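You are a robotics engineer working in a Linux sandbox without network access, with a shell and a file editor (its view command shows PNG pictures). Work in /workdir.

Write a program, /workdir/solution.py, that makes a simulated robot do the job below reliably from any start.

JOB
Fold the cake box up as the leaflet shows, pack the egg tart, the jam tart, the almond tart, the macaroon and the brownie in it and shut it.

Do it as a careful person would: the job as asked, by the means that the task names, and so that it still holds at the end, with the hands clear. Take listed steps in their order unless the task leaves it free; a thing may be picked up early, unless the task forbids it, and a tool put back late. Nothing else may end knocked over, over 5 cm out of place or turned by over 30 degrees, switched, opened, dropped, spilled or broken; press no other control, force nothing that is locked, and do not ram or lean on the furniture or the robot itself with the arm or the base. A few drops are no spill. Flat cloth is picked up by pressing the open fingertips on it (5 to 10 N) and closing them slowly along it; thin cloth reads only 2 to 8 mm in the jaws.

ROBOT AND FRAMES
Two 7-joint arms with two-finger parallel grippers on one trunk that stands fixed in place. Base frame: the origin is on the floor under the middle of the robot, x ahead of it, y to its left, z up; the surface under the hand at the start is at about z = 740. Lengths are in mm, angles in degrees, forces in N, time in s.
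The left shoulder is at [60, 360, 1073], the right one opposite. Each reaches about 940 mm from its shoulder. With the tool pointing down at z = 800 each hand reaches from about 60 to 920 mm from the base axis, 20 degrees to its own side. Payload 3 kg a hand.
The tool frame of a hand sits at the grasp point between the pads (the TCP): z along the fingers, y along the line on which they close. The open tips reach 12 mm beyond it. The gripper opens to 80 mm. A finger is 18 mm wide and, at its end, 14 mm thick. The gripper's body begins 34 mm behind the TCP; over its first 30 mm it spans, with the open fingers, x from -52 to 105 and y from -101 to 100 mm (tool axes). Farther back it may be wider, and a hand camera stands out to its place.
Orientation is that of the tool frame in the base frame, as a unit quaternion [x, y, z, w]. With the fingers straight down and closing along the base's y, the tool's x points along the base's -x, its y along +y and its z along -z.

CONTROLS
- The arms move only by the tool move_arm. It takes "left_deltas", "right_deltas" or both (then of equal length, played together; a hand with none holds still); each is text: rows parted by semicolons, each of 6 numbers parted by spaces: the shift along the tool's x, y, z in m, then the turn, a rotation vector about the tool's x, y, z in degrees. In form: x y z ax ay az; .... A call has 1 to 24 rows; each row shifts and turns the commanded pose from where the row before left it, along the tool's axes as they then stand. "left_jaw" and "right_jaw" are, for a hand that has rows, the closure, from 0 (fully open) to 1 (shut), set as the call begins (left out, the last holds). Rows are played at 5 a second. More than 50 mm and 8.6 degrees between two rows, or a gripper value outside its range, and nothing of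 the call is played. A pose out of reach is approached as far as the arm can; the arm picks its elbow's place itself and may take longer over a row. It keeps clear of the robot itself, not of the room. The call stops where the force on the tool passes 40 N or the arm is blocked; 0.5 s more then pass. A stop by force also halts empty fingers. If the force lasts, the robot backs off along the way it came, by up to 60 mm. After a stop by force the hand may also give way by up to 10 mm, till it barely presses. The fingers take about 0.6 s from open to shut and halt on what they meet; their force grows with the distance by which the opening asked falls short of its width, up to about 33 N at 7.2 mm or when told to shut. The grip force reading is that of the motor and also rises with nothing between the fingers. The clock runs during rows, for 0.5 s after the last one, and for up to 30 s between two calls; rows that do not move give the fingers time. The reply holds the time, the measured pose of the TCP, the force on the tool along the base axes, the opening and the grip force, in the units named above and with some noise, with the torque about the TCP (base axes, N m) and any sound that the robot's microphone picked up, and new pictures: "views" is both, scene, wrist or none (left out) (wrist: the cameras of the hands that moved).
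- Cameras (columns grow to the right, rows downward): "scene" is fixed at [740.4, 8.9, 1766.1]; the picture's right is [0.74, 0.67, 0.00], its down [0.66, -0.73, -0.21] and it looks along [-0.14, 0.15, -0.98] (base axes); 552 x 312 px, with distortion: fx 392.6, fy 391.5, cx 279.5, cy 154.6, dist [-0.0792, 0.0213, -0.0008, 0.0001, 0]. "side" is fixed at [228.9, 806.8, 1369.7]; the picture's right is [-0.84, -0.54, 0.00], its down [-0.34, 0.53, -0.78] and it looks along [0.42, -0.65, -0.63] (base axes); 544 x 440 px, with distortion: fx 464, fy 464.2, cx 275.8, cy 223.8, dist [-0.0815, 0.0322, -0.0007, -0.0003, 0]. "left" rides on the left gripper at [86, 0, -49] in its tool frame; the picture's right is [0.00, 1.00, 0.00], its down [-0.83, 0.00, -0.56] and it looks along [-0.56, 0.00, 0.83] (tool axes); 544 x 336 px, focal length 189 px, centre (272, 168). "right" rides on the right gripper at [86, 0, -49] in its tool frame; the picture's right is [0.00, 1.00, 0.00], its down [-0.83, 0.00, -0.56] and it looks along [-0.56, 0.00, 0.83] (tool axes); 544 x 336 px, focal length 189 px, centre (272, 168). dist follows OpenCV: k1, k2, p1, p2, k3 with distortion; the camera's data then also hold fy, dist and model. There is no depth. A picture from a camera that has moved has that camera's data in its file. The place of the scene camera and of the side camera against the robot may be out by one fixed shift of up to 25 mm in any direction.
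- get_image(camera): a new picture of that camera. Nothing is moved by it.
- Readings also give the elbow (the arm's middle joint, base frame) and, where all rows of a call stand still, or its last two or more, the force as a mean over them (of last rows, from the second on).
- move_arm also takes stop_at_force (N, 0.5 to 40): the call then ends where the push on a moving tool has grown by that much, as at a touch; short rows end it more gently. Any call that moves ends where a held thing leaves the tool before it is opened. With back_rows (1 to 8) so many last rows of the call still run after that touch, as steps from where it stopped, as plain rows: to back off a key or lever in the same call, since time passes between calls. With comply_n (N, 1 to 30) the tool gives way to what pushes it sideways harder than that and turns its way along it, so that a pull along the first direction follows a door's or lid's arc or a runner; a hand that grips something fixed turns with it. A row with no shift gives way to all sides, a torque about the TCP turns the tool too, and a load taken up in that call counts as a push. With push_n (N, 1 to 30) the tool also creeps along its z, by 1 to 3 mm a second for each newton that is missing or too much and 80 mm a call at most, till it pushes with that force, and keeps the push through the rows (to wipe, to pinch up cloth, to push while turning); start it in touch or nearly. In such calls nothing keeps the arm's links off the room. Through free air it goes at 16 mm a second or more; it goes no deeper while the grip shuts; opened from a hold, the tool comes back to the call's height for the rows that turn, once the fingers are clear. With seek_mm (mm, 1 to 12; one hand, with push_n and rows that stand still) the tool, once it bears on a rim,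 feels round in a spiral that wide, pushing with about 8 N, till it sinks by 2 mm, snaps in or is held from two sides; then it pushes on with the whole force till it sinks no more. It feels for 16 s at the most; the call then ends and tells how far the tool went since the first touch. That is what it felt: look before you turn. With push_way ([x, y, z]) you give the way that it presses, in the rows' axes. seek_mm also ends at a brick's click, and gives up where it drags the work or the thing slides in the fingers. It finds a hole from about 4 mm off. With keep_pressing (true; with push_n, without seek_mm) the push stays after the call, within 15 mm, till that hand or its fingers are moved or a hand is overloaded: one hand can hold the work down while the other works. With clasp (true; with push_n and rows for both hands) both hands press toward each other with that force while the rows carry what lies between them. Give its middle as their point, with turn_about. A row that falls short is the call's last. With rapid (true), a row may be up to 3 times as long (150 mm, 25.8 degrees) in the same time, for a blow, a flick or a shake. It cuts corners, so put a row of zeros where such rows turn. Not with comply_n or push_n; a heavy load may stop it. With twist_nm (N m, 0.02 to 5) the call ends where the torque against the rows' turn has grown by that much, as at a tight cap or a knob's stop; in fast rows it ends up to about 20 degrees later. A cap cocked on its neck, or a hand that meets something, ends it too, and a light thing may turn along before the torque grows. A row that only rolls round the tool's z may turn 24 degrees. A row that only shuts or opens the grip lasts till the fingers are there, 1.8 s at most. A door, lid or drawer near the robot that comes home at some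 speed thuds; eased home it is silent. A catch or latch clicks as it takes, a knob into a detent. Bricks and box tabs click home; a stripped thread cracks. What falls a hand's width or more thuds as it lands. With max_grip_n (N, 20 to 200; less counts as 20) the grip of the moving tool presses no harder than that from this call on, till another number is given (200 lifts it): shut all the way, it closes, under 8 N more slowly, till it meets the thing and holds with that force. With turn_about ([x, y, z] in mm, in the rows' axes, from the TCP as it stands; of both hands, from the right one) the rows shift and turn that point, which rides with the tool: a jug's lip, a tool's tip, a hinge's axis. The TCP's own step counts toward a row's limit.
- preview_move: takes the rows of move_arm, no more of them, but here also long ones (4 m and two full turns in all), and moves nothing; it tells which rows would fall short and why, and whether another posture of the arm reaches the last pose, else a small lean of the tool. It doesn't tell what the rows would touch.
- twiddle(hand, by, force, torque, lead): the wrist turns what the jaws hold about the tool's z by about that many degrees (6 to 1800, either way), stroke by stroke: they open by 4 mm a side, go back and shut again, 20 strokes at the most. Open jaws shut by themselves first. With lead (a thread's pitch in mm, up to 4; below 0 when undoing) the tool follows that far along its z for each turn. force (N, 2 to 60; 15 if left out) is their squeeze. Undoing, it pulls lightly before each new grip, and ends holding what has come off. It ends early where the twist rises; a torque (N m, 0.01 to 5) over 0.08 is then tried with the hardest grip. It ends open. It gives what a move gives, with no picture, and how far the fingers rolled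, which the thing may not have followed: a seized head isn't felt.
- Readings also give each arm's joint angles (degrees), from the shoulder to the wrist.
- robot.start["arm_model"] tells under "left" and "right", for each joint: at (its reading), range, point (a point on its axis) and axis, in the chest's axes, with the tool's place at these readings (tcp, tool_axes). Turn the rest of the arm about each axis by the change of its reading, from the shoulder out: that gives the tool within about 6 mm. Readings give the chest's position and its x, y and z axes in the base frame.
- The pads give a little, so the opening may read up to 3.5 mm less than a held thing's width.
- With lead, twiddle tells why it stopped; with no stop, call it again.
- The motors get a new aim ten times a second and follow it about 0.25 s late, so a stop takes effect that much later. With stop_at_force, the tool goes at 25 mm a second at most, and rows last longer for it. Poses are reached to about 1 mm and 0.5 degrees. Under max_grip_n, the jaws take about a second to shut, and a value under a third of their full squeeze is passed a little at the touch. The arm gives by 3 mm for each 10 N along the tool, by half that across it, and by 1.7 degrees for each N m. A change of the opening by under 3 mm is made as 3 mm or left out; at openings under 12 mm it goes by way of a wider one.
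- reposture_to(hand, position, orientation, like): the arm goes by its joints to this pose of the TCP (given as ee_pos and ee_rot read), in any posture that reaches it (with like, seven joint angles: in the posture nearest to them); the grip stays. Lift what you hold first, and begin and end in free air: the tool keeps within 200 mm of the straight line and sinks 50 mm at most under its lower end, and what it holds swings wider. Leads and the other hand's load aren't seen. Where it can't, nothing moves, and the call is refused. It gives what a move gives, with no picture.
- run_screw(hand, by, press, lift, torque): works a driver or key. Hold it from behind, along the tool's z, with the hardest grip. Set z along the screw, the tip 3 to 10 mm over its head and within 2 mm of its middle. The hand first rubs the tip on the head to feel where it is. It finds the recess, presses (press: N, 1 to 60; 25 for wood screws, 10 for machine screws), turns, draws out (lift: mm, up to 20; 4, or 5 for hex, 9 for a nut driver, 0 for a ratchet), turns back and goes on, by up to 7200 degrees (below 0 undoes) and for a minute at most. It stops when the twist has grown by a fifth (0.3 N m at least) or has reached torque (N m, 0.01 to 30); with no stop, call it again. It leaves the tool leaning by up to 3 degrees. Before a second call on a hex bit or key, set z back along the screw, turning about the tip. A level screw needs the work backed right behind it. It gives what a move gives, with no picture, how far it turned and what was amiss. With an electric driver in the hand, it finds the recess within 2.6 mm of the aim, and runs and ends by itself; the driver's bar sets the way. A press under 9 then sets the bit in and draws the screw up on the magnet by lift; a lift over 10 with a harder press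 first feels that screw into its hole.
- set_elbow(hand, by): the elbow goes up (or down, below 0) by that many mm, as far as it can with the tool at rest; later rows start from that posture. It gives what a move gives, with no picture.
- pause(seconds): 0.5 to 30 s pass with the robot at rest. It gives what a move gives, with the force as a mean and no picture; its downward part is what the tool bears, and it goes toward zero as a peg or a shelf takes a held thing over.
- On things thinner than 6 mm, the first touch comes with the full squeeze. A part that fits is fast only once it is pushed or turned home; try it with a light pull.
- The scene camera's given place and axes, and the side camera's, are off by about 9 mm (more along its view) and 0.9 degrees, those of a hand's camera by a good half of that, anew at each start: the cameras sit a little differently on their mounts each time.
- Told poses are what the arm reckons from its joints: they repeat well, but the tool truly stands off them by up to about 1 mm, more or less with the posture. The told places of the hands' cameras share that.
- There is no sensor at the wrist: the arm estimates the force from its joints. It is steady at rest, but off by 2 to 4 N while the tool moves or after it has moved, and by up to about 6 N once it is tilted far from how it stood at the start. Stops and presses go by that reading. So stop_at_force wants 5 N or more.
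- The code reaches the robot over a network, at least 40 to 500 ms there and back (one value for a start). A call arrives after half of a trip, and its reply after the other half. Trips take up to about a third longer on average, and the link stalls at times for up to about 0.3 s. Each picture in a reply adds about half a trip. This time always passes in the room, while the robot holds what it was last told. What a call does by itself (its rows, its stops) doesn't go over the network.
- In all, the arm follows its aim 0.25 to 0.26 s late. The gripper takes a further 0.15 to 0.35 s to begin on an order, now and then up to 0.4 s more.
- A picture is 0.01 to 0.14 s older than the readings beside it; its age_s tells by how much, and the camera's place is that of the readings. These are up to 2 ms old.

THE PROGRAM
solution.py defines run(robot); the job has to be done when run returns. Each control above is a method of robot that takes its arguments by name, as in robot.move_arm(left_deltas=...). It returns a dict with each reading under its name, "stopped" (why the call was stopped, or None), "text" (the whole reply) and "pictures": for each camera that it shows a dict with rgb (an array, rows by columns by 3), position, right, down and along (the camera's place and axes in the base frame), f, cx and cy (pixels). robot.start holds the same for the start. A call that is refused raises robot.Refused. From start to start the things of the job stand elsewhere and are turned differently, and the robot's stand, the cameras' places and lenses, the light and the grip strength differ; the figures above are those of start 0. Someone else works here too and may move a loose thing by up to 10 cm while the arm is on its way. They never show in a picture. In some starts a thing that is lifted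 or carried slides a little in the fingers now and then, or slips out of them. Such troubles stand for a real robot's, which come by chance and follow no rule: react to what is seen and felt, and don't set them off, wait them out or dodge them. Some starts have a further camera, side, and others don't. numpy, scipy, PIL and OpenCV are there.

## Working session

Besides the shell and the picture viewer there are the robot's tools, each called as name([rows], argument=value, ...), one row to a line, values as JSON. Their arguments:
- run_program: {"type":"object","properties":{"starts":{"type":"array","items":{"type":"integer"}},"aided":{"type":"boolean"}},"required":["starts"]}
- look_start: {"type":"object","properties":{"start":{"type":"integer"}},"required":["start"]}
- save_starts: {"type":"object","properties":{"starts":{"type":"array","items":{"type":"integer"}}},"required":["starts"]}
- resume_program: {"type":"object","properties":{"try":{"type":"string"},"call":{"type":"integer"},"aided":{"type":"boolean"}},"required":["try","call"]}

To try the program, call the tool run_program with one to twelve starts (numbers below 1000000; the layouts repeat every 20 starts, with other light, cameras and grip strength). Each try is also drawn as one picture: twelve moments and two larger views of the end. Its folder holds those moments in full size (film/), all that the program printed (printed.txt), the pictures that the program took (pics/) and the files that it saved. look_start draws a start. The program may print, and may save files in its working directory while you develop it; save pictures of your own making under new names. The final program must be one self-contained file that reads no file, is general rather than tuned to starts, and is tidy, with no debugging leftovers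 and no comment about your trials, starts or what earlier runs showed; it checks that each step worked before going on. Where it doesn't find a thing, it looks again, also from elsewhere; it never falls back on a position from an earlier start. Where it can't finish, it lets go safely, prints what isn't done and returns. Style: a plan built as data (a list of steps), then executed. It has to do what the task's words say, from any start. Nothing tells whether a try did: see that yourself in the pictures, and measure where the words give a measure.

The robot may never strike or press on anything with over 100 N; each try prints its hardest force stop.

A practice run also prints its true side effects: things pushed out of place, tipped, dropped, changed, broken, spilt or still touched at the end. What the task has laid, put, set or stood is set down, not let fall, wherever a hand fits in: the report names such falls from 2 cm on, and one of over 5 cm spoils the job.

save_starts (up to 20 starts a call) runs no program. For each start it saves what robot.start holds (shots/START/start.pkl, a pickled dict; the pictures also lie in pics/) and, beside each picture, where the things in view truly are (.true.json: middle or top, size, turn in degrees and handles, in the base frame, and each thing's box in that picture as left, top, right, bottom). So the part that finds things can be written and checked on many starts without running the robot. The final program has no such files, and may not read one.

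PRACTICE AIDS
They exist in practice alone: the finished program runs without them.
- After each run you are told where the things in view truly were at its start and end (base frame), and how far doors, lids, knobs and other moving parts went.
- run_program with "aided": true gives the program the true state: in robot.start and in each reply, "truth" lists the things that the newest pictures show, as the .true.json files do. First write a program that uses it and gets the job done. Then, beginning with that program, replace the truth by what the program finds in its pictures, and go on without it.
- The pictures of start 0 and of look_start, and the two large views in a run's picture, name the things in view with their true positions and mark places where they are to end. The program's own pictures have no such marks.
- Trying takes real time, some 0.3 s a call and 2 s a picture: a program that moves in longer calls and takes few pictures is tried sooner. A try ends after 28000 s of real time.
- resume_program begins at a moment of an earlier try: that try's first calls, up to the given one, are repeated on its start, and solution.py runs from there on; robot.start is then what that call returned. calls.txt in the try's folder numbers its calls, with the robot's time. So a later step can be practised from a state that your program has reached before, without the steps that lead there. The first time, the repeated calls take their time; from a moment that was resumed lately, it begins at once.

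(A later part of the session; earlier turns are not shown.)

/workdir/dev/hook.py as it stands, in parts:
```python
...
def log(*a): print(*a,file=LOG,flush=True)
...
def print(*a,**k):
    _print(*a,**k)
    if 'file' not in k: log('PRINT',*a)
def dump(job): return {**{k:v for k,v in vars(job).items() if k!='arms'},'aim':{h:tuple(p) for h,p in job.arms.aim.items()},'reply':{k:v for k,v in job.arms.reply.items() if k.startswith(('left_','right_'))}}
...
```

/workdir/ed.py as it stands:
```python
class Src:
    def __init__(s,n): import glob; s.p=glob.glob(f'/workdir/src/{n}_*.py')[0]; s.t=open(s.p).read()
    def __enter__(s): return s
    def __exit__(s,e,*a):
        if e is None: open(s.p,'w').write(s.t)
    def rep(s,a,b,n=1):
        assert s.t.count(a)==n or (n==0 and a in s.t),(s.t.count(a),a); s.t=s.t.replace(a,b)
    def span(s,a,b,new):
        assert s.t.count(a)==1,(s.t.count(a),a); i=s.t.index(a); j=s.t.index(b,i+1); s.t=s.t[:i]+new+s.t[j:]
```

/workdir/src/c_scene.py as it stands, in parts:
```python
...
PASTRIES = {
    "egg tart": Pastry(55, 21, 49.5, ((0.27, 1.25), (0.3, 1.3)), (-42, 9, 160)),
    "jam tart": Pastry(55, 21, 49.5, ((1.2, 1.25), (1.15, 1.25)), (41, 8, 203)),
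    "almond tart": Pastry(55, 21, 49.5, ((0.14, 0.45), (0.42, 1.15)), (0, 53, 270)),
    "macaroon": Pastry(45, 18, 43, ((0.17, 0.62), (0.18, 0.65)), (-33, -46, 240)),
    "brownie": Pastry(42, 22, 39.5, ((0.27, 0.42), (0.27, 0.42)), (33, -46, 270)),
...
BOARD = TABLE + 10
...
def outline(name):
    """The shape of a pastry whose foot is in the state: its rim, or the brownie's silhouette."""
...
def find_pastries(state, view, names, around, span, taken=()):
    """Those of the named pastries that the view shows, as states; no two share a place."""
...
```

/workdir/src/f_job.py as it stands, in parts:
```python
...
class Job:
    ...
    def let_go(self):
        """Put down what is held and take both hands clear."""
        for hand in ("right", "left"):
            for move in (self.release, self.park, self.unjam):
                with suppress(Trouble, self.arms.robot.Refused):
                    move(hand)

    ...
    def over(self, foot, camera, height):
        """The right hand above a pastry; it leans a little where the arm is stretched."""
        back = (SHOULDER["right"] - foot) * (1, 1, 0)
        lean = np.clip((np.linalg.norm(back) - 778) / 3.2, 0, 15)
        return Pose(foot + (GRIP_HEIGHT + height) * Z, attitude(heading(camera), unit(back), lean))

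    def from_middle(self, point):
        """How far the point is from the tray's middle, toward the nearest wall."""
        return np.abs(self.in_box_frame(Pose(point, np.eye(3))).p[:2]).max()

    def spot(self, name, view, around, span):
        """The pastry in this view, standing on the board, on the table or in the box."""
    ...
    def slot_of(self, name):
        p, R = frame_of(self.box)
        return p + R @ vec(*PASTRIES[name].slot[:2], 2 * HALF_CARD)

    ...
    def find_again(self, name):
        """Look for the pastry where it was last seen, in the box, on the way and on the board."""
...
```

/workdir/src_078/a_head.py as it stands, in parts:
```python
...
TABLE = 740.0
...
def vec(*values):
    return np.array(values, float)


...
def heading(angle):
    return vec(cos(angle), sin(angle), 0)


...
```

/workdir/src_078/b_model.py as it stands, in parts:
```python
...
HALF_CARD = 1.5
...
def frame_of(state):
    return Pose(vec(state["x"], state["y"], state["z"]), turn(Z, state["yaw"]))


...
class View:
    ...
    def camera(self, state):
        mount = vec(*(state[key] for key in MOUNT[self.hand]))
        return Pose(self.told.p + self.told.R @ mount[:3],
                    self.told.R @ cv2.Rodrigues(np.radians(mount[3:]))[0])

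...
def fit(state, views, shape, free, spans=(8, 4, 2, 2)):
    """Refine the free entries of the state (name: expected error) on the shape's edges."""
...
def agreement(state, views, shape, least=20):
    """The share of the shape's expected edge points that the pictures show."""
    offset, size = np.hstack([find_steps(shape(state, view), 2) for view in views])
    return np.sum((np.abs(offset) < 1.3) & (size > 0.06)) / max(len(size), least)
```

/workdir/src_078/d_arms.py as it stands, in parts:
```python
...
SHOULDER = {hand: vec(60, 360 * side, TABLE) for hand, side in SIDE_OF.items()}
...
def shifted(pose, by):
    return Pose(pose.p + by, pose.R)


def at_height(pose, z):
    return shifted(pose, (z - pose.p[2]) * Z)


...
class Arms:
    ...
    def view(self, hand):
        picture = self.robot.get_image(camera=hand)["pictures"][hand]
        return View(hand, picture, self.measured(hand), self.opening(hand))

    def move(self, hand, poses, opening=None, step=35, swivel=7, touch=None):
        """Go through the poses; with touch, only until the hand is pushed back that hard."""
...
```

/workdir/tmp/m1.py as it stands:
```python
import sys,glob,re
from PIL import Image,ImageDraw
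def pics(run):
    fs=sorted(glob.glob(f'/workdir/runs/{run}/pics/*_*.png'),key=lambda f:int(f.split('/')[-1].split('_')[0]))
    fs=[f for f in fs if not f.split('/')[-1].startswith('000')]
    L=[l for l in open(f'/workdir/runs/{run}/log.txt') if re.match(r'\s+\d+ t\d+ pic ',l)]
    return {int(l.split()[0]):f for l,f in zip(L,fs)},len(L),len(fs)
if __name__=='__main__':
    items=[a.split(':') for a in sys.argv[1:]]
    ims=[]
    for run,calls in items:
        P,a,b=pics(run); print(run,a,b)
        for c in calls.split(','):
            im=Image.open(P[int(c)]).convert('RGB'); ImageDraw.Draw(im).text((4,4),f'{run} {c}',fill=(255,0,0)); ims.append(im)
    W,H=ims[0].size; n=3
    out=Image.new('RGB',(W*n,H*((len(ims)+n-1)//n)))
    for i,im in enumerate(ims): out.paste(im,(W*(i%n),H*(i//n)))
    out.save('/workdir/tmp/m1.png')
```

run_program(starts=[110,118], aided=true)

```text
start 110: the program ran to its end; ended at 1092 s after 651 calls; force stops 0; side effects: none; picture: runs/079_start110/film.png
truly, at the start (base frame, mm): cake box middle [660.0, 58.0, 741.0], turned 0.0 degrees; egg tart middle [615.0, -188.0, 761.0], turned -90.0 degrees; cake box inside top [660.0, 60.0, 743.0], turned 0.0 degrees; jam tart middle [615.0, -272.0, 761.0], turned -86.0 degrees; almond tart middle [700.0, -188.0, 761.0], turned -82.0 degrees; macaroon middle [700.0, -272.0, 762.0], turned -78.0 degrees; brownie middle [785.0, -230.0, 761.0], turned -74.0 degrees; cake box left side middle [550.0, 59.0, 741.0], turned to 0.0 degrees (shut 90.0, open 0.0); cake box left back ear middle [551.0, 175.0, 741.0], turned to 0.0 degrees (shut 90.0, open 0.0); cake box back wall middle [661.0, 174.0, 741.0], turned to -0.0 degrees (shut 90.0, open 0.0); cake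 box left front ear middle [549.0, -58.0, 741.0], turned to -0.0 degrees (shut 90.0, open 0.0); cake box left lid wing middle [561.0, 289.0, 741.0], turned to 0.0 degrees (shut 90.0, open 0.0); cake box front wall middle [659.0, -57.0, 741.0], turned to -0.0 degrees (shut 90.0, open 0.0); cake box lid middle [662.0, 285.0, 741.0], turned to 0.0 degrees (shut 90.0, open 0.0); cake box right side middle [771.0, 58.0, 741.0], turned to 0.0 degrees (shut 90.0, open 0.0); cake box right back ear middle [772.0, 173.0, 741.0], turned to 0.0 degrees (shut 90.0, open 0.0)
truly, at the end (base frame, mm): cake box middle [593.0, 125.0, 741.0], turned 5.0 degrees; egg tart middle [549.0, 130.0, 754.0], turned -75.0 degrees; cake box inside top [593.0, 127.0, 743.0], turned 5.0 degrees; jam tart middle [633.0, 137.0, 754.0], turned -75.0 degrees; almond tart middle [588.0, 180.0, 754.0], turned -77.0 degrees; macaroon middle [565.0, 75.0, 755.0], turned -73.0 degrees; brownie middle [630.0, 81.0, 754.0], turned -85.0 degrees; brown pastry board middle [700.0, -230.0, 745.0], turned -90.0 degrees; cake box back wall middle [585.0, 217.0, 766.0], turned to 87.9 degrees (shut 90.0, open 0.0); cake box right back ear middle [645.0, 218.0, 766.0], turned to 90.3 degrees (shut 90.0, open 0.0); cake box left back ear middle [526.0, 208.0, 766.0], turned to 89.5 degrees (shut 90.0, open 0.0); cake box lid middle [592.0, 132.0, 787.0], turned to 93.9 degrees (shut 90.0, open 0.0); cake box wall top middle [600.0, 37.0, 790.0], turned to 81.6 degrees (shut 90.0, open 0.0); cake box front wall middle [600.0, 33.0, 766.0], turned to 89.5 degrees (shut 90.0, open 0.0); cake box inner wall middle [600.0, 41.0, 767.0], turned to 97.4 degrees (shut 90.0, open 0.0); cake box right lid wing middle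 [674.0, 136.0, 768.0], turned to 89.3 degrees (shut 90.0, open 0.0)
truly, parts that move: cake box left side turns from 90 (shut) to 0 (open) degrees: 0 at the start, 0 to 143.9 on the way, 89.8 at the end; cake box left back ear turns from 90 (shut) to 0 (open) degrees: 0 at the start, -12.5 to 171.6 on the way, 89.5 at the end; cake box back wall turns from 90 (shut) to 0 (open) degrees: -0 at the start, -0.3 to 90.6 on the way, 87.9 at the end; cake box left front ear turns from 90 (shut) to 0 (open) degrees: -0 at the start, -12.4 to 161 on the way, 89.6 at the end; cake box left lid wing turns from 90 (shut) to 0 (open) degrees: 0 at the start, 0 to 160.3 on the way, 90.4 at the end; cake box front wall turns from 90 (shut) to 0 (open) degrees: -0 at the start, -0 to 90.9 on the way, 89.5 at the end; cake box lid turns from 90 (shut) to 0 (open) degrees: 0 at the start, -5.1 to 93.9 on the way, 93.9 at the end; cake box right side turns from 90 (shut) to 0 (open) degrees: 0 at the start, 0 to 143 on the way, 89.5 at the end
Could not pack the macaroon: the macaroon does not stand in its place
Could not pack the brownie: the brownie is not in the fingers
Could not pack the brownie: the brownie is not in the fingers
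done, calls 651

start 118: the program ran to its end; ended at 1060 s after 654 calls; force stops 0; side effects: none; picture: runs/079_start118/film.png
truly, at the start (base frame, mm): cake box middle [716.0, 162.0, 741.0], turned 7.0 degrees; egg tart middle [751.0, -206.0, 761.0], turned 94.0 degrees; cake box inside top [715.0, 163.0, 743.0], turned 7.0 degrees; jam tart middle [745.0, -123.0, 761.0], turned 98.0 degrees; almond tart middle [666.0, -213.0, 761.0], turned 102.0 degrees; macaroon middle [660.0, -129.0, 762.0], turned 106.0 degrees; brownie middle [578.0, -178.0, 761.0], turned 110.0 degrees; cake box left side middle [606.0, 149.0, 741.0], turned to 0.0 degrees (shut 90.0, open 0.0); red napkin middle [668.0, -527.0, 768.0], its own corners [[647.0, -497.0, 741.0], [666.0, -651.0, 741.0], [764.0, -463.0, 767.0], [682.0, -378.0, 749.0]], 21% lying open; cake box left front ear middle [619.0, 32.0, 741.0], turned to -0.0 degrees (shut 90.0, open 0.0); cake box left back ear middle [593.0, 263.0, 741.0], turned to 0.0 degrees (shut 90.0, open 0.0); brown pastry board middle [663.0, -171.0, 745.0], turned 94.0 degrees; cake box front wall middle [729.0, 47.0, 741.0], turned to -0.0 degrees (shut 90.0, open 0.0); blue saucer middle [820.0, -350.0, 758.0], turned -90.0 degrees; cake box wall top middle [732.0, 19.0, 741.0], turned to -0.0 degrees (shut 90.0, open 0.0); cake box back wall middle [702.0, 277.0, 741.0], turned to -0.0 degrees (shut 90.0, open 0.0)
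truly, at the end (base frame, mm): cake box middle [596.0, 107.0, 741.0], turned -1.0 degrees; egg tart middle [558.0, 115.0, 754.0], turned 103.0 degrees; cake box inside top [596.0, 109.0, 743.0], turned -1.0 degrees; jam tart middle [641.0, 124.0, 754.0], turned 99.0 degrees; almond tart middle [600.0, 162.0, 754.0], turned 101.0 degrees; macaroon middle [564.0, 62.0, 755.0], turned 107.0 degrees; brownie middle [629.0, 76.0, 764.0], turned 88.0 degrees; cake box right lid wing middle [681.0, 335.0, 761.0], turned to 97.8 degrees (shut 90.0, open 0.0); cake box lid middle [602.0, 333.0, 742.0], turned to -2.0 degrees (shut 90.0, open 0.0); cake box left lid wing middle [520.0, 339.0, 761.0], turned to 90.3 degrees (shut 90.0, open 0.0); cake box lid flap middle [604.0, 428.0, 760.0], turned to 66.6 degrees (shut 90.0, open 0.0); brown pastry board middle [663.0, -171.0, 745.0], turned 94.0 degrees; cake box wall top middle [594.0, 19.0, 790.0], turned to 82.3 degrees (shut 90.0, open 0.0); cake box front wall middle [594.0, 15.0, 766.0], turned to 89.5 degrees (shut 90.0, open 0.0); cake box inner wall middle [594.0, 23.0, 767.0], turned to 96.7 degrees (shut 90.0, open 0.0); cake box back wall middle [599.0, 223.0, 742.0], turned to 1.6 degrees (shut 90.0, open 0.0)
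truly, parts that move: cake box left side turns from 90 (shut) to 0 (open) degrees: 0 at the start, 0 to 144.2 on the way, 90.4 at the end; cake box left front ear turns from 90 (shut) to 0 (open) degrees: -0 at the start, -13.1 to 159.5 on the way, 89.6 at the end; cake box left back ear turns from 90 (shut) to 0 (open) degrees: 0 at the start, -13.2 to 172 on the way, 89.7 at the end; cake box front wall turns from 90 (shut) to 0 (open) degrees: -0 at the start, -0 to 90.9 on the way, 89.5 at the end; cake box wall top turns from 90 (shut) to 0 (open) degrees: -0 at the start, -0 to 97.7 on the way, 82.3 at the end; cake box back wall turns from 90 (shut) to 0 (open) degrees: -0 at the start, -1.8 to 81.4 on the way, 1.6 at the end; cake box inner wall turns from 90 (shut) to 0 (open) degrees: 0 at the start, 0 to 107.7 on the way, 96.7 at the end; cake box right front ear turns from 90 (shut) to 0 (open) degrees: -0 at the start, -10.3 to 155.5 on the way, 89.6 at the end
Could not pack the macaroon: the macaroon does not stand in its place
Could not pack the brownie: the brownie is not in the fingers
Could not pack the brownie: the brownie is not in the fingers
Could not pack the brownie: the brownie does not stand in its place
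Could not pack the brownie: the brownie is not to be seen
FAILED at step 22 call 654
```

```bash
cd /workdir && ./lg 079_start118 22 170 | grep -v "^LOOK\|  tru\| l " | head -130; grep HELD runs/079*/log.txt | cut -d: -f2
```

```text
STEP 22 call 565 t942 pack the brownie
 566 t945 r find_again:1446<pack:1516 n7 p[-13.9 -284.2 132.8] F[1.8 1. -1. ] o48/0 
 567 t945 pic right find_again:1447<pack:1516
SPOT brownie [576.2 -176.3 750. 20.4] tru [578.0, -178.0, 761.0] 110.0 0
 568 t948 r pick:1483<pack:1518 n13 p[-12.9 -282.8 97.5] F[-0.3 0.5 -0.8] o54/0 
 569 t949 r pick:1484<pack:1518 n1 p[-13.2 -282.9 73.7] F[0.1 0.1 0. ] o54/0 
 570 t949 pic right pick:1485<pack:1518
SPOT brownie [577.4 -179.4 750. 20.6] tru [578.0, -178.0, 761.0] 110.0 0
 571 t951 r pick:1494<pack:1518 n5 p[-12.1 -286.1 32.6] F[1.8 0.4 -0.2] o54/0 
 572 t952 r pick:1495<pack:1518 n4 p[-12.2 -286.2 32.4] F[1.7 0.3 -0.2] o39/2 STOP stopped in row 3 (right hand): the held thing left the tool; the commanded pose 
 573 t954 r pick:1495<pack:1518 n4 p[-12.2 -286.2 32.4] F[1.6 0.2 0. ] o39/2 
MOVED brownie [578.0, -178.0, 761.0] [577.0, -178.0, 761.0]
 574 t954 pic right glance:1470<pick:1497<pack:1518
 575 t955 r pick:1498<pack:1518 n4 p[-12.6 -286.2 56.2] F[0.3 1.5 -1.2] o39/2 
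MOVED brownie [577.0, -178.0, 761.0] [576.0, -178.0, 785.0]
 576 t955 pic right glance:1470<check_held:1474<pick:1499
HELD brownie 0.04 tru [-0.9 1.8 -11.2] 0
 577 t956 r put:1764<pack:1518 n3 p[-12.2 -285.9 83.4] F[0.7 -0.4 -1.1] o39/2 
 578 t959 r put:1766<pack:1518 n8 p[60.1 -164.8 82.9] F[2. 0.3 -2.1] o39/2 
 579 t961 r put:1766<pack:1518 n7 p[60.4 -165.1 22.7] F[2. 0.9 -1.2] o39/1 
 580 t962 r put:1766<pack:1518 n2 p[60.4 -164.8 22.6] F[2.1 0.5 -0.6] o50/0 
 581 t964 r put:1767<pack:1518 n6 p[60.3 -164.6 83.9] F[0. -0.1 -0.6] o50/0 
 582 t965 r put:1767<pack:1518 n2 p[60.3 -164.6 84. ] F[0. -0.1 -0.5] o40/0 
 583 t966 r put_in_slot:1505<put:1768<pack:1518 n1 p[60.3 -164.6 83.9] F[0. -0.2 -0.6] o40/0 
 584 t968 r put_in_slot:1506<put:1768<pack:1518 n7 p[34.7 -46.6 84. ] F[0.2 0.8 -1.7] o40/0 
MOVED brownie [576.0, -178.0, 785.0] [652.0, -58.0, 751.0]
 585 t968 pic right glance:1470<put_in_slot:1507<put:1768
 586 t969 r put_in_slot:1508<put:1768<pack:1518 n3 p[33.8 -45.7 61.2] F[0.1 0.9 -0.3] o40/0 
 587 t969 pic right glance:1470<check_held:1474<put_in_slot:1509
HELD brownie 0.40 tru [21.9 -117.3 -50.2] 0
HELD brownie 0.48 tru [21.9 -117.3 -50.2] 0
PRINT Could not pack the brownie: the brownie is not in the fingers
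 588 t970 r release:942<let_go:913 n1 p[33.7 -45.7 61.1] F[-0.5 0.5 -0.3] o60/0 
 589 t972 r release:943<let_go:913 n6 p[33.5 -45.4 130.5] F[1.9 1.2 -1.2] o60/0 
 590 t974 r park:842<let_go:913 n6 p[0.5 -234.6 190.4] F[0.7 0.6 -1.4] o60/0 
 592 t977 pic left picture:950<look:960<inspect_tray:1404
 tru [596.0, 107.0, 741.0] -1.0 FW=90 IW=97 LB=90 LF=90 LS=90 RF=90 RS=89 WT=82
 594 t984 r find_again:1446<pack:1516 n11 p[-13.1 -286.2 131.7] F[-0.1 1. -1.8] o60/0 
 595 t984 pic right find_again:1447<pack:1516
SPOT brownie [641.4 -73.3 750. 3. ] tru [652.0, -58.0, 751.0] 110.0 0
 596 t987 r pick:1483<pack:1518 n11 p[48.5 -178.1 96.6] F[-0.2 0.3 -1.2] o54/0 
 597 t988 r pick:1484<pack:1518 n1 p[48.1 -178.5 73.6] F[0.8 0. -0.1] o54/0 
 598 t988 pic right pick:1485<pack:1518
SPOT brownie [649.2 -75.3 750. 5.3] tru [652.0, -58.0, 751.0] 110.0 0
 599 t989 r pick:1483<pack:1518 n1 p[56.2 -180.5 96.7] F[0.2 -0.5 -0.6] o54/0 
 600 t990 r pick:1484<pack:1518 n1 p[56. -180.5 73.3] F[0.3 1. -0.3] o54/0 
 601 t990 pic right pick:1485<pack:1518
SPOT brownie [652.8 -74.8 750. 4.3] tru [652.0, -58.0, 751.0] 110.0 0
 602 t992 r pick:1494<pack:1518 n5 p[59.9 -180.3 32.6] F[1.2 0. 0.9] o54/0 
 603 t993 r pick:1495<pack:1518 n4 p[59.9 -180.1 32.2] F[1.3 0.8 1.5] o40/1 
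MOVED brownie [652.0, -58.0, 751.0] [647.0, -58.0, 750.0]
 604 t993 pic right glance:1470<pick:1497<pack:1518
 605 t995 r pick:1498<pack:1518 n4 p[59.9 -179.8 54.6] F[1.4 0.4 -2.1] o40/0 
MOVED brownie [647.0, -58.0, 750.0] [647.0, -58.0, 751.0]
 606 t995 pic right glance:1470<check_held:1474<pick:1499
HELD brownie 0.44 tru [-5.7 17.5 -43.6] 0
PRINT Could not pack the brownie: the brownie is not in the fingers
 607 t996 r release:942<let_go:913 n1 p[60. -179.6 54.8] F[1.4 0.2 -1.7] o60/0 
 608 t998 r release:943<let_go:913 n6 p[59.9 -179.8 125.1] F[1.4 0.3 -2. ] o60/0 
 609 t999 r park:842<let_go:913 n3 p[-0.6 -234.6 189.7] F[1.2 0.5 0.1] o60/0 
 611 t1003 pic left picture:950<look:960<inspect_tray:1404
 tru [596.0, 107.0, 741.0] -1.0 FW=90 IW=97 LB=90 LF=90 LS=90 RF=90 RS=89 WT=82
 613 t1009 r find_again:1446<pack:1516 n10 p[60.3 -179. 131.6] F[0.8 0.9 -0.5] o60/0 
 614 t1009 pic right find_again:1447<pack:1516
SPOT brownie [641.9 -58. 750. 19. ] tru [647.0, -58.0, 751.0] 109.0 0
 615 t1013 r pick:1483<pack:1518 n13 p[49.4 -162. 96.9] F[1.5 0.5 -1.6] o54/0 
 616 t1014 r pick:1484<pack:1518 n1 p[48.8 -163. 74.2] F[0.8 0.6 -0.3] o54/0 
 617 t1014 pic right pick:1485<pack:1518
SPOT brownie [650.9 -69.3 750. 18.9] tru [647.0, -58.0, 751.0] 109.0 0
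 618 t1014 r pick:1483<pack:1518 n1 p[58. -173.1 96.1] F[0.4 1.2 -2.2] o54/0 
 619 t1015 r pick:1484<pack:1518 n1 p[58.2 -173.9 74.3] F[0.8 0.4 -0.4] o54/0 
 620 t1015 pic right pick:1485<pack:1518
SPOT brownie [648.7 -71.7 750. 18.9] tru [647.0, -58.0, 751.0] 109.0 0
 621 t1017 r pick:1494<pack:1518 n5 p[55.8 -176.7 31.8] F[1.5 0.4 -0.9] o54/0 
 622 t1018 r pick:1495<pack:1518 n4 p[56. -176.8 32.2] F[1.8 0.5 -0.7] o38/2 STOP stopped in row 2 (right hand): the held thing left the tool; the commanded pose 
 623 t1020 r pick:1495<pack:1518 n4 p[56.8 -176.6 32. ] F[1.3 0.8 -1. ] o38/2 
MOVED brownie [647.0, -58.0, 751.0] [645.0, -59.0, 751.0]
 624 t1020 pic right glance:1470<pick:1497<pack:1518
 625 t1021 r pick:1498<pack:1518 n4 p[56.5 -176.8 56.1] F[0.9 -1.1 -0.6] o38/1 
MOVED brownie [645.0, -59.0, 751.0] [644.0, -59.0, 775.0]
 626 t1021 pic right glance:1470<check_held:1474<pick:1499
HELD brownie 0.07 tru [-4.8 13.4 -21.1] 0
 627 t1023 r put_in_slot:1505<put:1768<pack:1518 n3 p[56.1 -176.4 83.5] F[1. 0.2 -1.1] o38/2 
 628 t1025 r put_in_slot:1506<put:1768<pack:1518 n7 p[32.5 -46.3 83.4] F[1.8 0.2 -2. ] o38/2 
MOVED brownie [644.0, -59.0, 775.0] [629.0, 73.0, 803.0]
 629 t1025 pic right glance:1470<put_in_slot:1507<put:1768
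 630 t1026 r put_in_slot:1508<put:1768<pack:1518 n3 p[33. -45.9 60.3] F[0.5 1.6 -1.7] o38/2 
MOVED brownie [629.0, 73.0, 803.0] [630.0, 73.0, 780.0]
 631 t1026 pic right glance:1470<check_held:1474<put_in_slot:1509
HELD brownie 0.13 tru [0.8 13.8 -20.3] 1
HELD brownie 0.05 tru [0.8 13.8 -20.3] 1
 632 t1028 r put_in_slot:1510<put:1768<pack:1518 n4 p[33.5 -45.6 28. ] F[1.2 0.2 6.3] o39/3 
 633 t1029 r put_in_slot:1511<put:1768<pack:1518 n2 p[32.3 -46.2 25. ] F[1.6 2.1 -1.1] o44/0 
 634 t1030 r put_in_slot:1513<put:1768<pack:1518 n5 p[33. -46.5 115.2] F[0.8 1. -0.3] o44/0 
MOVED jam tart [641.0, 114.0, 754.0] [641.0, 124.0, 754.0]
MOVED almond tart [600.0, 161.0, 754.0] [600.0, 162.0, 754.0]
MOVED brownie [630.0, 73.0, 780.0] [629.0, 76.0, 764.0]
 635 t1030 pic right pack:1519
SPOT brownie None tru [629.0, 76.0, 764.0] 88.0 34
PRINT Could not pack the brownie: the brownie does not stand in its place
 636 t1032 r park:842<let_go:913 n6 p[0.2 -235.7 189.3] F[0.9 0.1 -0.1] o44/0 
 638 t1036 pic left picture:950<look:960<inspect_tray:1404
 tru [596.0, 107.0, 741.0] -1.0 FW=90 IW=97 LB=90 LF=90 LS=90 RF=90 RS=89 WT=82
 640 t1042 r find_again:1446<pack:1516 n11 p[56.3 -175. 132.1] F[1. 0.2 -0.7] o44/0 
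 641 t1042 pic right find_again:1447<pack:1516
 642 t1045 r find_again:1446<pack:1516 n8 p[56.2 -175.7 231.6] F[2.1 0.5 -0.4] o44/0 
 643 t1045 pic right find_again:1447<pack:1516
 644 t1047 r find_again:1446<pack:1516 n8 p[33.3 -45.8 135.1] F[1.4 0. -0.6] o44/0 
 645 t1047 pic right find_again:1447<pack:1516
 646 t1050 r find_again:1446<pack:1516 n8 p[34.3 -86. 175. ] F[0.8 0.1 -1.5] o44/0 
 647 t1050 pic right find_again:1447<pack:1516
 648 t1053 r find_again:1446<pack:1516 n10 p[60.8 -158.1 228.7] F[0.7 -0.1 -0.5] o44/0 
 649 t1053 pic right find_again:1447<pack:1516
 650 t1054 r find_again:1446<pack:1516 n2 p[14.9 -183. 251.2] F[0.9 2.5 -0.3] o44/0 
 651 t1054 pic right find_again:1447<pack:1516
SPOT brownie None tru [629.0, 76.0, 764.0] 88.0 34
 652 t1057 r find_again:1446<pack:1516 n6 p[50.5 -361.9 252.4] F[1.7 1.6 0.5] o44/0 
 653 t1057 pic right find_again:1447<pack:1516
PRINT Could not pack the brownie: the brownie is not to be seen
 654 t1060 r park:842<let_go:913 n13 p[0.4 -234.4 189.7] F[1.3 0.6 0.2] o44/0 
PRINT FAILED at step 22 call 654
HELD egg tart 0.03 tru [ -1.6   0.8 -10.4] 0
HELD egg tart 0.22 tru [ -1.5  -0.1 -10.5] 0
HELD egg tart 0.04 tru [ -1.5  -0.1 -10.5] 0
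HELD jam tart 0.07 tru [  0.    0.6 -11.8] 0
HELD jam tart 0.25 tru [  0.3   0.7 -11.9] 0
HELD jam tart 0.13 tru [  0.3   0.7 -11.9] 0
HELD almond tart 0.03 tru [ -0.3   1.7 -11. ] 0
HELD almond tart 0.09 tru [ -0.1   2.1 -10.6] 0
HELD almond tart 0.06 tru [ -0.1   2.1 -10.6] 0
HELD macaroon 0.02 tru [ 0.1 -0.8 -9.8] 0
HELD macaroon 0.37 tru [-0.3 -0.7 -9.7] 0
HELD macaroon 0.07 tru [-0.3 -0.7 -9.7] 0
HELD brownie 0.03 tru [ -1.2   2.9 -10.1] 0
HELD brownie 0.53 tru [  28.1 -115.5  -48.5] 0
HELD brownie 0.81 tru [  28.1 -115.5  -48.5] 0
HELD brownie 0.11 tru [ -4.2  12.4 -20.6] 6
HELD brownie 0.49 tru [-65.5 -69.5 -50.6] 180
HELD brownie 0.74 tru [-65.5 -69.5 -50.6] 180
HELD brownie 0.10 tru [  0.1  -0.5 -18.7] 179
HELD brownie 0.42 tru [  0.1  -1.2 -19.3] 179
HELD brownie 0.22 tru [  0.1  -1.2 -19.3] 179
HELD egg tart 0.05 tru [  2.6  -1.7 -10.5] 1
HELD egg tart 0.16 tru [  2.4  -1.2 -11.4] 0
HELD egg tart 0.03 tru [  2.4  -1.2 -11.4] 0
HELD jam tart 0.06 tru [  2.7   0.8 -11.4] 0
HELD jam tart 0.38 tru [  2.6   0.6 -10.6] 0
HELD jam tart 0.08 tru [  2.6   0.6 -10.6] 0
HELD almond tart 0.03 tru [  0.4   2.5 -11. ] 0
HELD almond tart 0.16 tru [  0.2   2.1 -10.5] 0
HELD almond tart 0.05 tru [  0.2   2.1 -10.5] 0
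HELD macaroon 0.02 tru [ 0.9  1.3 -9.6] 0
HELD macaroon 0.04 tru [ 1.6  1.2 -9.7] 0
HELD macaroon 0.06 tru [ 1.6  1.2 -9.7] 0
HELD brownie 0.04 tru [ -0.9   1.8 -11.2] 0
HELD brownie 0.40 tru [  21.9 -117.3  -50.2] 0
HELD brownie 0.48 tru [  21.9 -117.3  -50.2] 0
HELD brownie 0.44 tru [ -5.7  17.5 -43.6] 0
HELD brownie 0.07 tru [ -4.8  13.4 -21.1] 0
HELD brownie 0.13 tru [  0.8  13.8 -20.3] 1
HELD brownie 0.05 tru [  0.8  13.8 -20.3] 1
```

```bash
cd /workdir && python3 tmp/m1.py 079_start118:595,598,601,614,617,620 && ./lg 079_start110 22 130 | grep "SPOT\|HELD\|PRINT\|pic right" | head -40
```

```text
079_start118 108 108
 531 t898 pic right find_again:1447<pack:1516
SPOT brownie [795.7 -229.5 750. 17.2] tru [785.0, -230.0, 761.0] -74.0 0
 534 t902 pic right pick:1485<pack:1518
SPOT brownie [786.5 -230.2 750. 17.1] tru [785.0, -230.0, 761.0] -74.0 0
 537 t904 pic right pick:1485<pack:1518
SPOT brownie [786.4 -230.3 750. 16.9] tru [785.0, -230.0, 761.0] -74.0 0
 540 t908 pic right glance:1470<pick:1497<pack:1518
 542 t910 pic right glance:1470<check_held:1474<pick:1499
HELD brownie 0.03 tru [-1.2 2.9 -10.1] 0
 551 t923 pic right glance:1470<put_in_slot:1507<put:1768
 553 t924 pic right glance:1470<check_held:1474<put_in_slot:1509
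HELD brownie 0.53 tru [28.1 -115.5 -48.5] 0
HELD brownie 0.81 tru [28.1 -115.5 -48.5] 0
PRINT Could not pack the brownie: the brownie is not in the fingers
 561 t939 pic right find_again:1447<pack:1516
 563 t942 pic right find_again:1447<pack:1516
SPOT brownie [663.8 -59.9 750. 15.7] tru [660.0, -49.0, 751.0] -74.0 0
 566 t945 pic right pick:1485<pack:1518
SPOT brownie [666.4 -60.8 750. 16.7] tru [660.0, -49.0, 751.0] -74.0 0
 570 t950 pic right glance:1470<pick:1497<pack:1518
 572 t951 pic right glance:1470<check_held:1474<pick:1499
HELD brownie 0.11 tru [-4.2 12.4 -20.6] 6
 575 t954 pic right glance:1470<put_in_slot:1507<put:1768
 577 t956 pic right glance:1470<check_held:1474<put_in_slot:1509
HELD brownie 0.49 tru [-65.5 -69.5 -50.6] 180
HELD brownie 0.74 tru [-65.5 -69.5 -50.6] 180
PRINT Could not pack the brownie: the brownie is not in the fingers
 585 t971 pic right find_again:1447<pack:1516
SPOT brownie [566.7 -9. 750. 12.2] tru [564.0, -2.0, 751.0] -81.0 180
 588 t975 pic right pick:1485<pack:1518
SPOT brownie None tru [564.0, -2.0, 751.0] -81.0 180
 590 t979 pic right find_again:1447<pick:1485<pack:1518
SPOT brownie [560.4 -1.1 750. 4.5] tru [564.0, -2.0, 751.0] -81.0 180
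 593 t983 pic right pick:1485<pack:1518
SPOT brownie None tru [564.0, -2.0, 751.0] -81.0 180
 595 t987 pic right find_again:1447<pick:1485<pack:1518
SPOT brownie [559.8 0.3 750. 4.9] tru [564.0, -2.0, 751.0] -81.0 180
 599 t993 pic right glance:1470<pick:1497<pack:1518
 601 t995 pic right glance:1470<check_held:1474<pick:1499
HELD brownie 0.10 tru [0.1 -0.5 -18.7] 179
```

View /workdir/tmp/m1.png

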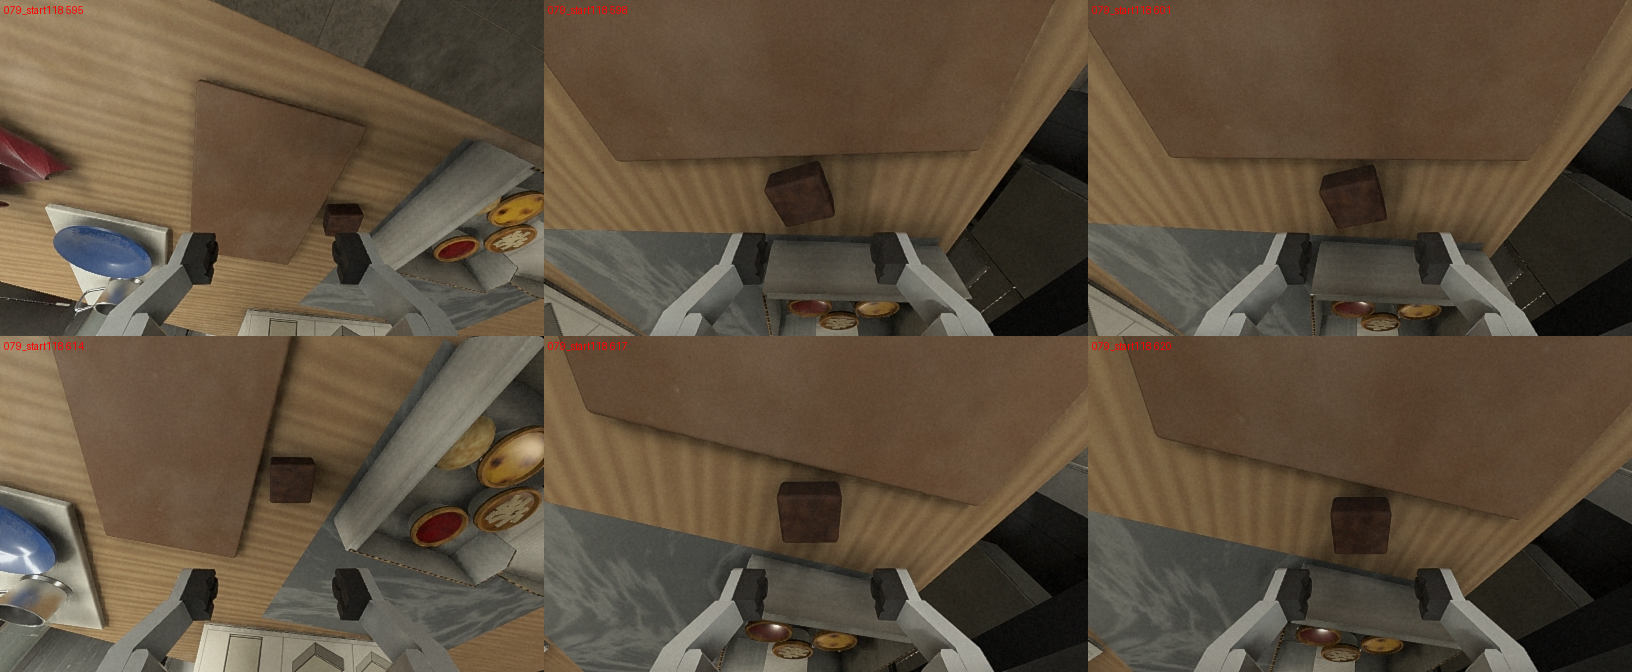

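```bash
cd /workdir && python3 - <<'E'
from ed import Src
with Src('f') as s:
    s.span('    def spot(self, name, view','    def slot_of','''    def spot(self, name, views, around, span):
        """The pastry in these views, standing on the board, on the table or in the box."""
        seen = find_pastries(self.box, views[0], [name], around, span).get(name)
        if not seen:
            return None
        foot, shape = frame_of(seen).p, outline(name)
        sight = foot + PASTRIES[name].height * Z - views[0].camera(seen).p
        levels = (TABLE + 2 * HALF_CARD,) if self.from_middle(foot) < 80 else (BOARD, TABLE)
        options = [{**seen, **dict(zip("xyz", foot + sight * (level - foot[2]) / sight[2]))}
                   for level in levels]
        for pastry in options:
            fit(pastry, views, shape, {"x": 5, "y": 5, "yaw": 5}, (3, 3, 2))
        return max(options, key=lambda pastry: agreement(pastry, views, shape))

''')
    s.rep('self.spot(name, view, self.pastries[name], 9)','self.spot(name, [view], self.pastries[name], 9)')
    s.rep('self.spot(name, self.arms.view("right"), self.slot_of(name), 30)','self.spot(name, [self.arms.view("right")], self.slot_of(name), 30)')
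    s.rep('''            self.arms.move("right", [self.over(foot, camera, 65)], opening=width + 12)
            self.arms.move("right", [self.over(foot, camera, 42)])
            pastry = self.spot(name, self.arms.view("right"), foot, 45) or self.find_again(name)
''','''            pastry = self.hover(name, foot, camera) or self.find_again(name)
''')
    s.rep('''    def pick(self, name, pastry):
        width, grip = PASTRIES[name].width, PASTRIES[name].grip
''','''    def hover(self, name, foot, camera):
        """Come over the pastry from the side; the two pictures tell what it stands on."""
        aside = heading(camera + 90)
        aside *= np.copysign(70, aside @ (SHOULDER["right"] - foot))
        self.arms.move("right", [self.over(foot + aside, camera, 65)],
                       opening=PASTRIES[name].width + 12)
        from_aside = self.arms.view("right")
        self.arms.move("right", [self.over(foot, camera, height) for height in (55, 42)])
        return self.spot(name, [self.arms.view("right"), from_aside], foot, 45)

    def pick(self, name, pastry):
''')
    s.rep('''[self.over(foot, camera, 0)] * 4, opening=grip)''','''[self.over(foot, camera, 0)] * 4, opening=PASTRIES[name].grip)''')
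E
awk 'length>100{print FILENAME": "FNR}' src/*.py
cat > dev/x_level.py <<'E'
# experiment: hover over every pastry on the board (two headings), move it to the table, hover again, put it back
LAST=0
def EXPERIMENT(job,spy):
    rec=[]
    _h=Job.spot
    def keep(s,name,views,around,span):
        r=_h(s,name,views,around,span)
        if len(views)==2 or span==9:
            t=spy.seen.get(name) or spy.T.get(name)
            rec.append((name,[(v.hand,{'rgb':v.rgb.astype(np.uint8),'position':v.told.p,'right':v.told.R[:,0],'down':v.told.R[:,1],'along':v.told.R[:,2],'f':v.focal,'cx':v.centre[0]+.5,'cy':v.centre[1]+.5},tuple(v.tool),v.opening) for v in views],around,span,dict(s.box),t['centre'],t['yaw']))
        return r
    Job.spot=keep
    P=np.array(list(job.pastries.values()))
    things=[t for n,t in spy.T.items() if n not in PASTRIES and 'cake box' not in n and 'pastry board' not in n]
    def room(q): return min([np.max(np.abs(q[:2]-np.array(t['centre'][:2])))-max(t.get('size',[100,100])[:2])/2 for t in things]+[200])
    spots=[vec(x,P[:,1].min()-115,TABLE) for x in np.arange(job.edge+50,740,15)]+[vec(P[:,0].min()-105,P[:,1].mean(),TABLE)]*bool(P[:,0].min()-105>job.edge+45)
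    free=max(spots,key=room); log('FREE',free,room(free))
    def put(foot,camera,name):
        a=job.arms; up=a.aim['right']
        a.move('right',[at_height(up,TABLE+84)],step=10); d=job.over(foot,camera,1)
        a.move('right',[at_height(d,TABLE+84)],step=20,swivel=6); a.move('right',[d],step=9)
        a.move('right',[d,d],opening=PASTRIES[name].width+8); a.move('right',[shifted(d,z*Z) for z in(8,18,30,55,90)]); job.taken_from=None; job.pastries[name]=foot
    for name in PASTRIES:
        try:
            p=job.find_again(name); home=frame_of(p).p
            for c in(150,280): job.hover(name,home,c)
            if room(free)<55: continue
            job.pick(name,p); put(free,200,name)
            p=job.find_again(name)
            for c in(150,280): job.hover(name,frame_of(p).p,c)
            job.pick(name,p); put(home,200,name)
        except Trouble as e: print('T',name,e); job.let_go()
    pickle.dump(rec,open('rec.pkl','wb'))
E
./build exp=x_level
```

```text
(no output)
```

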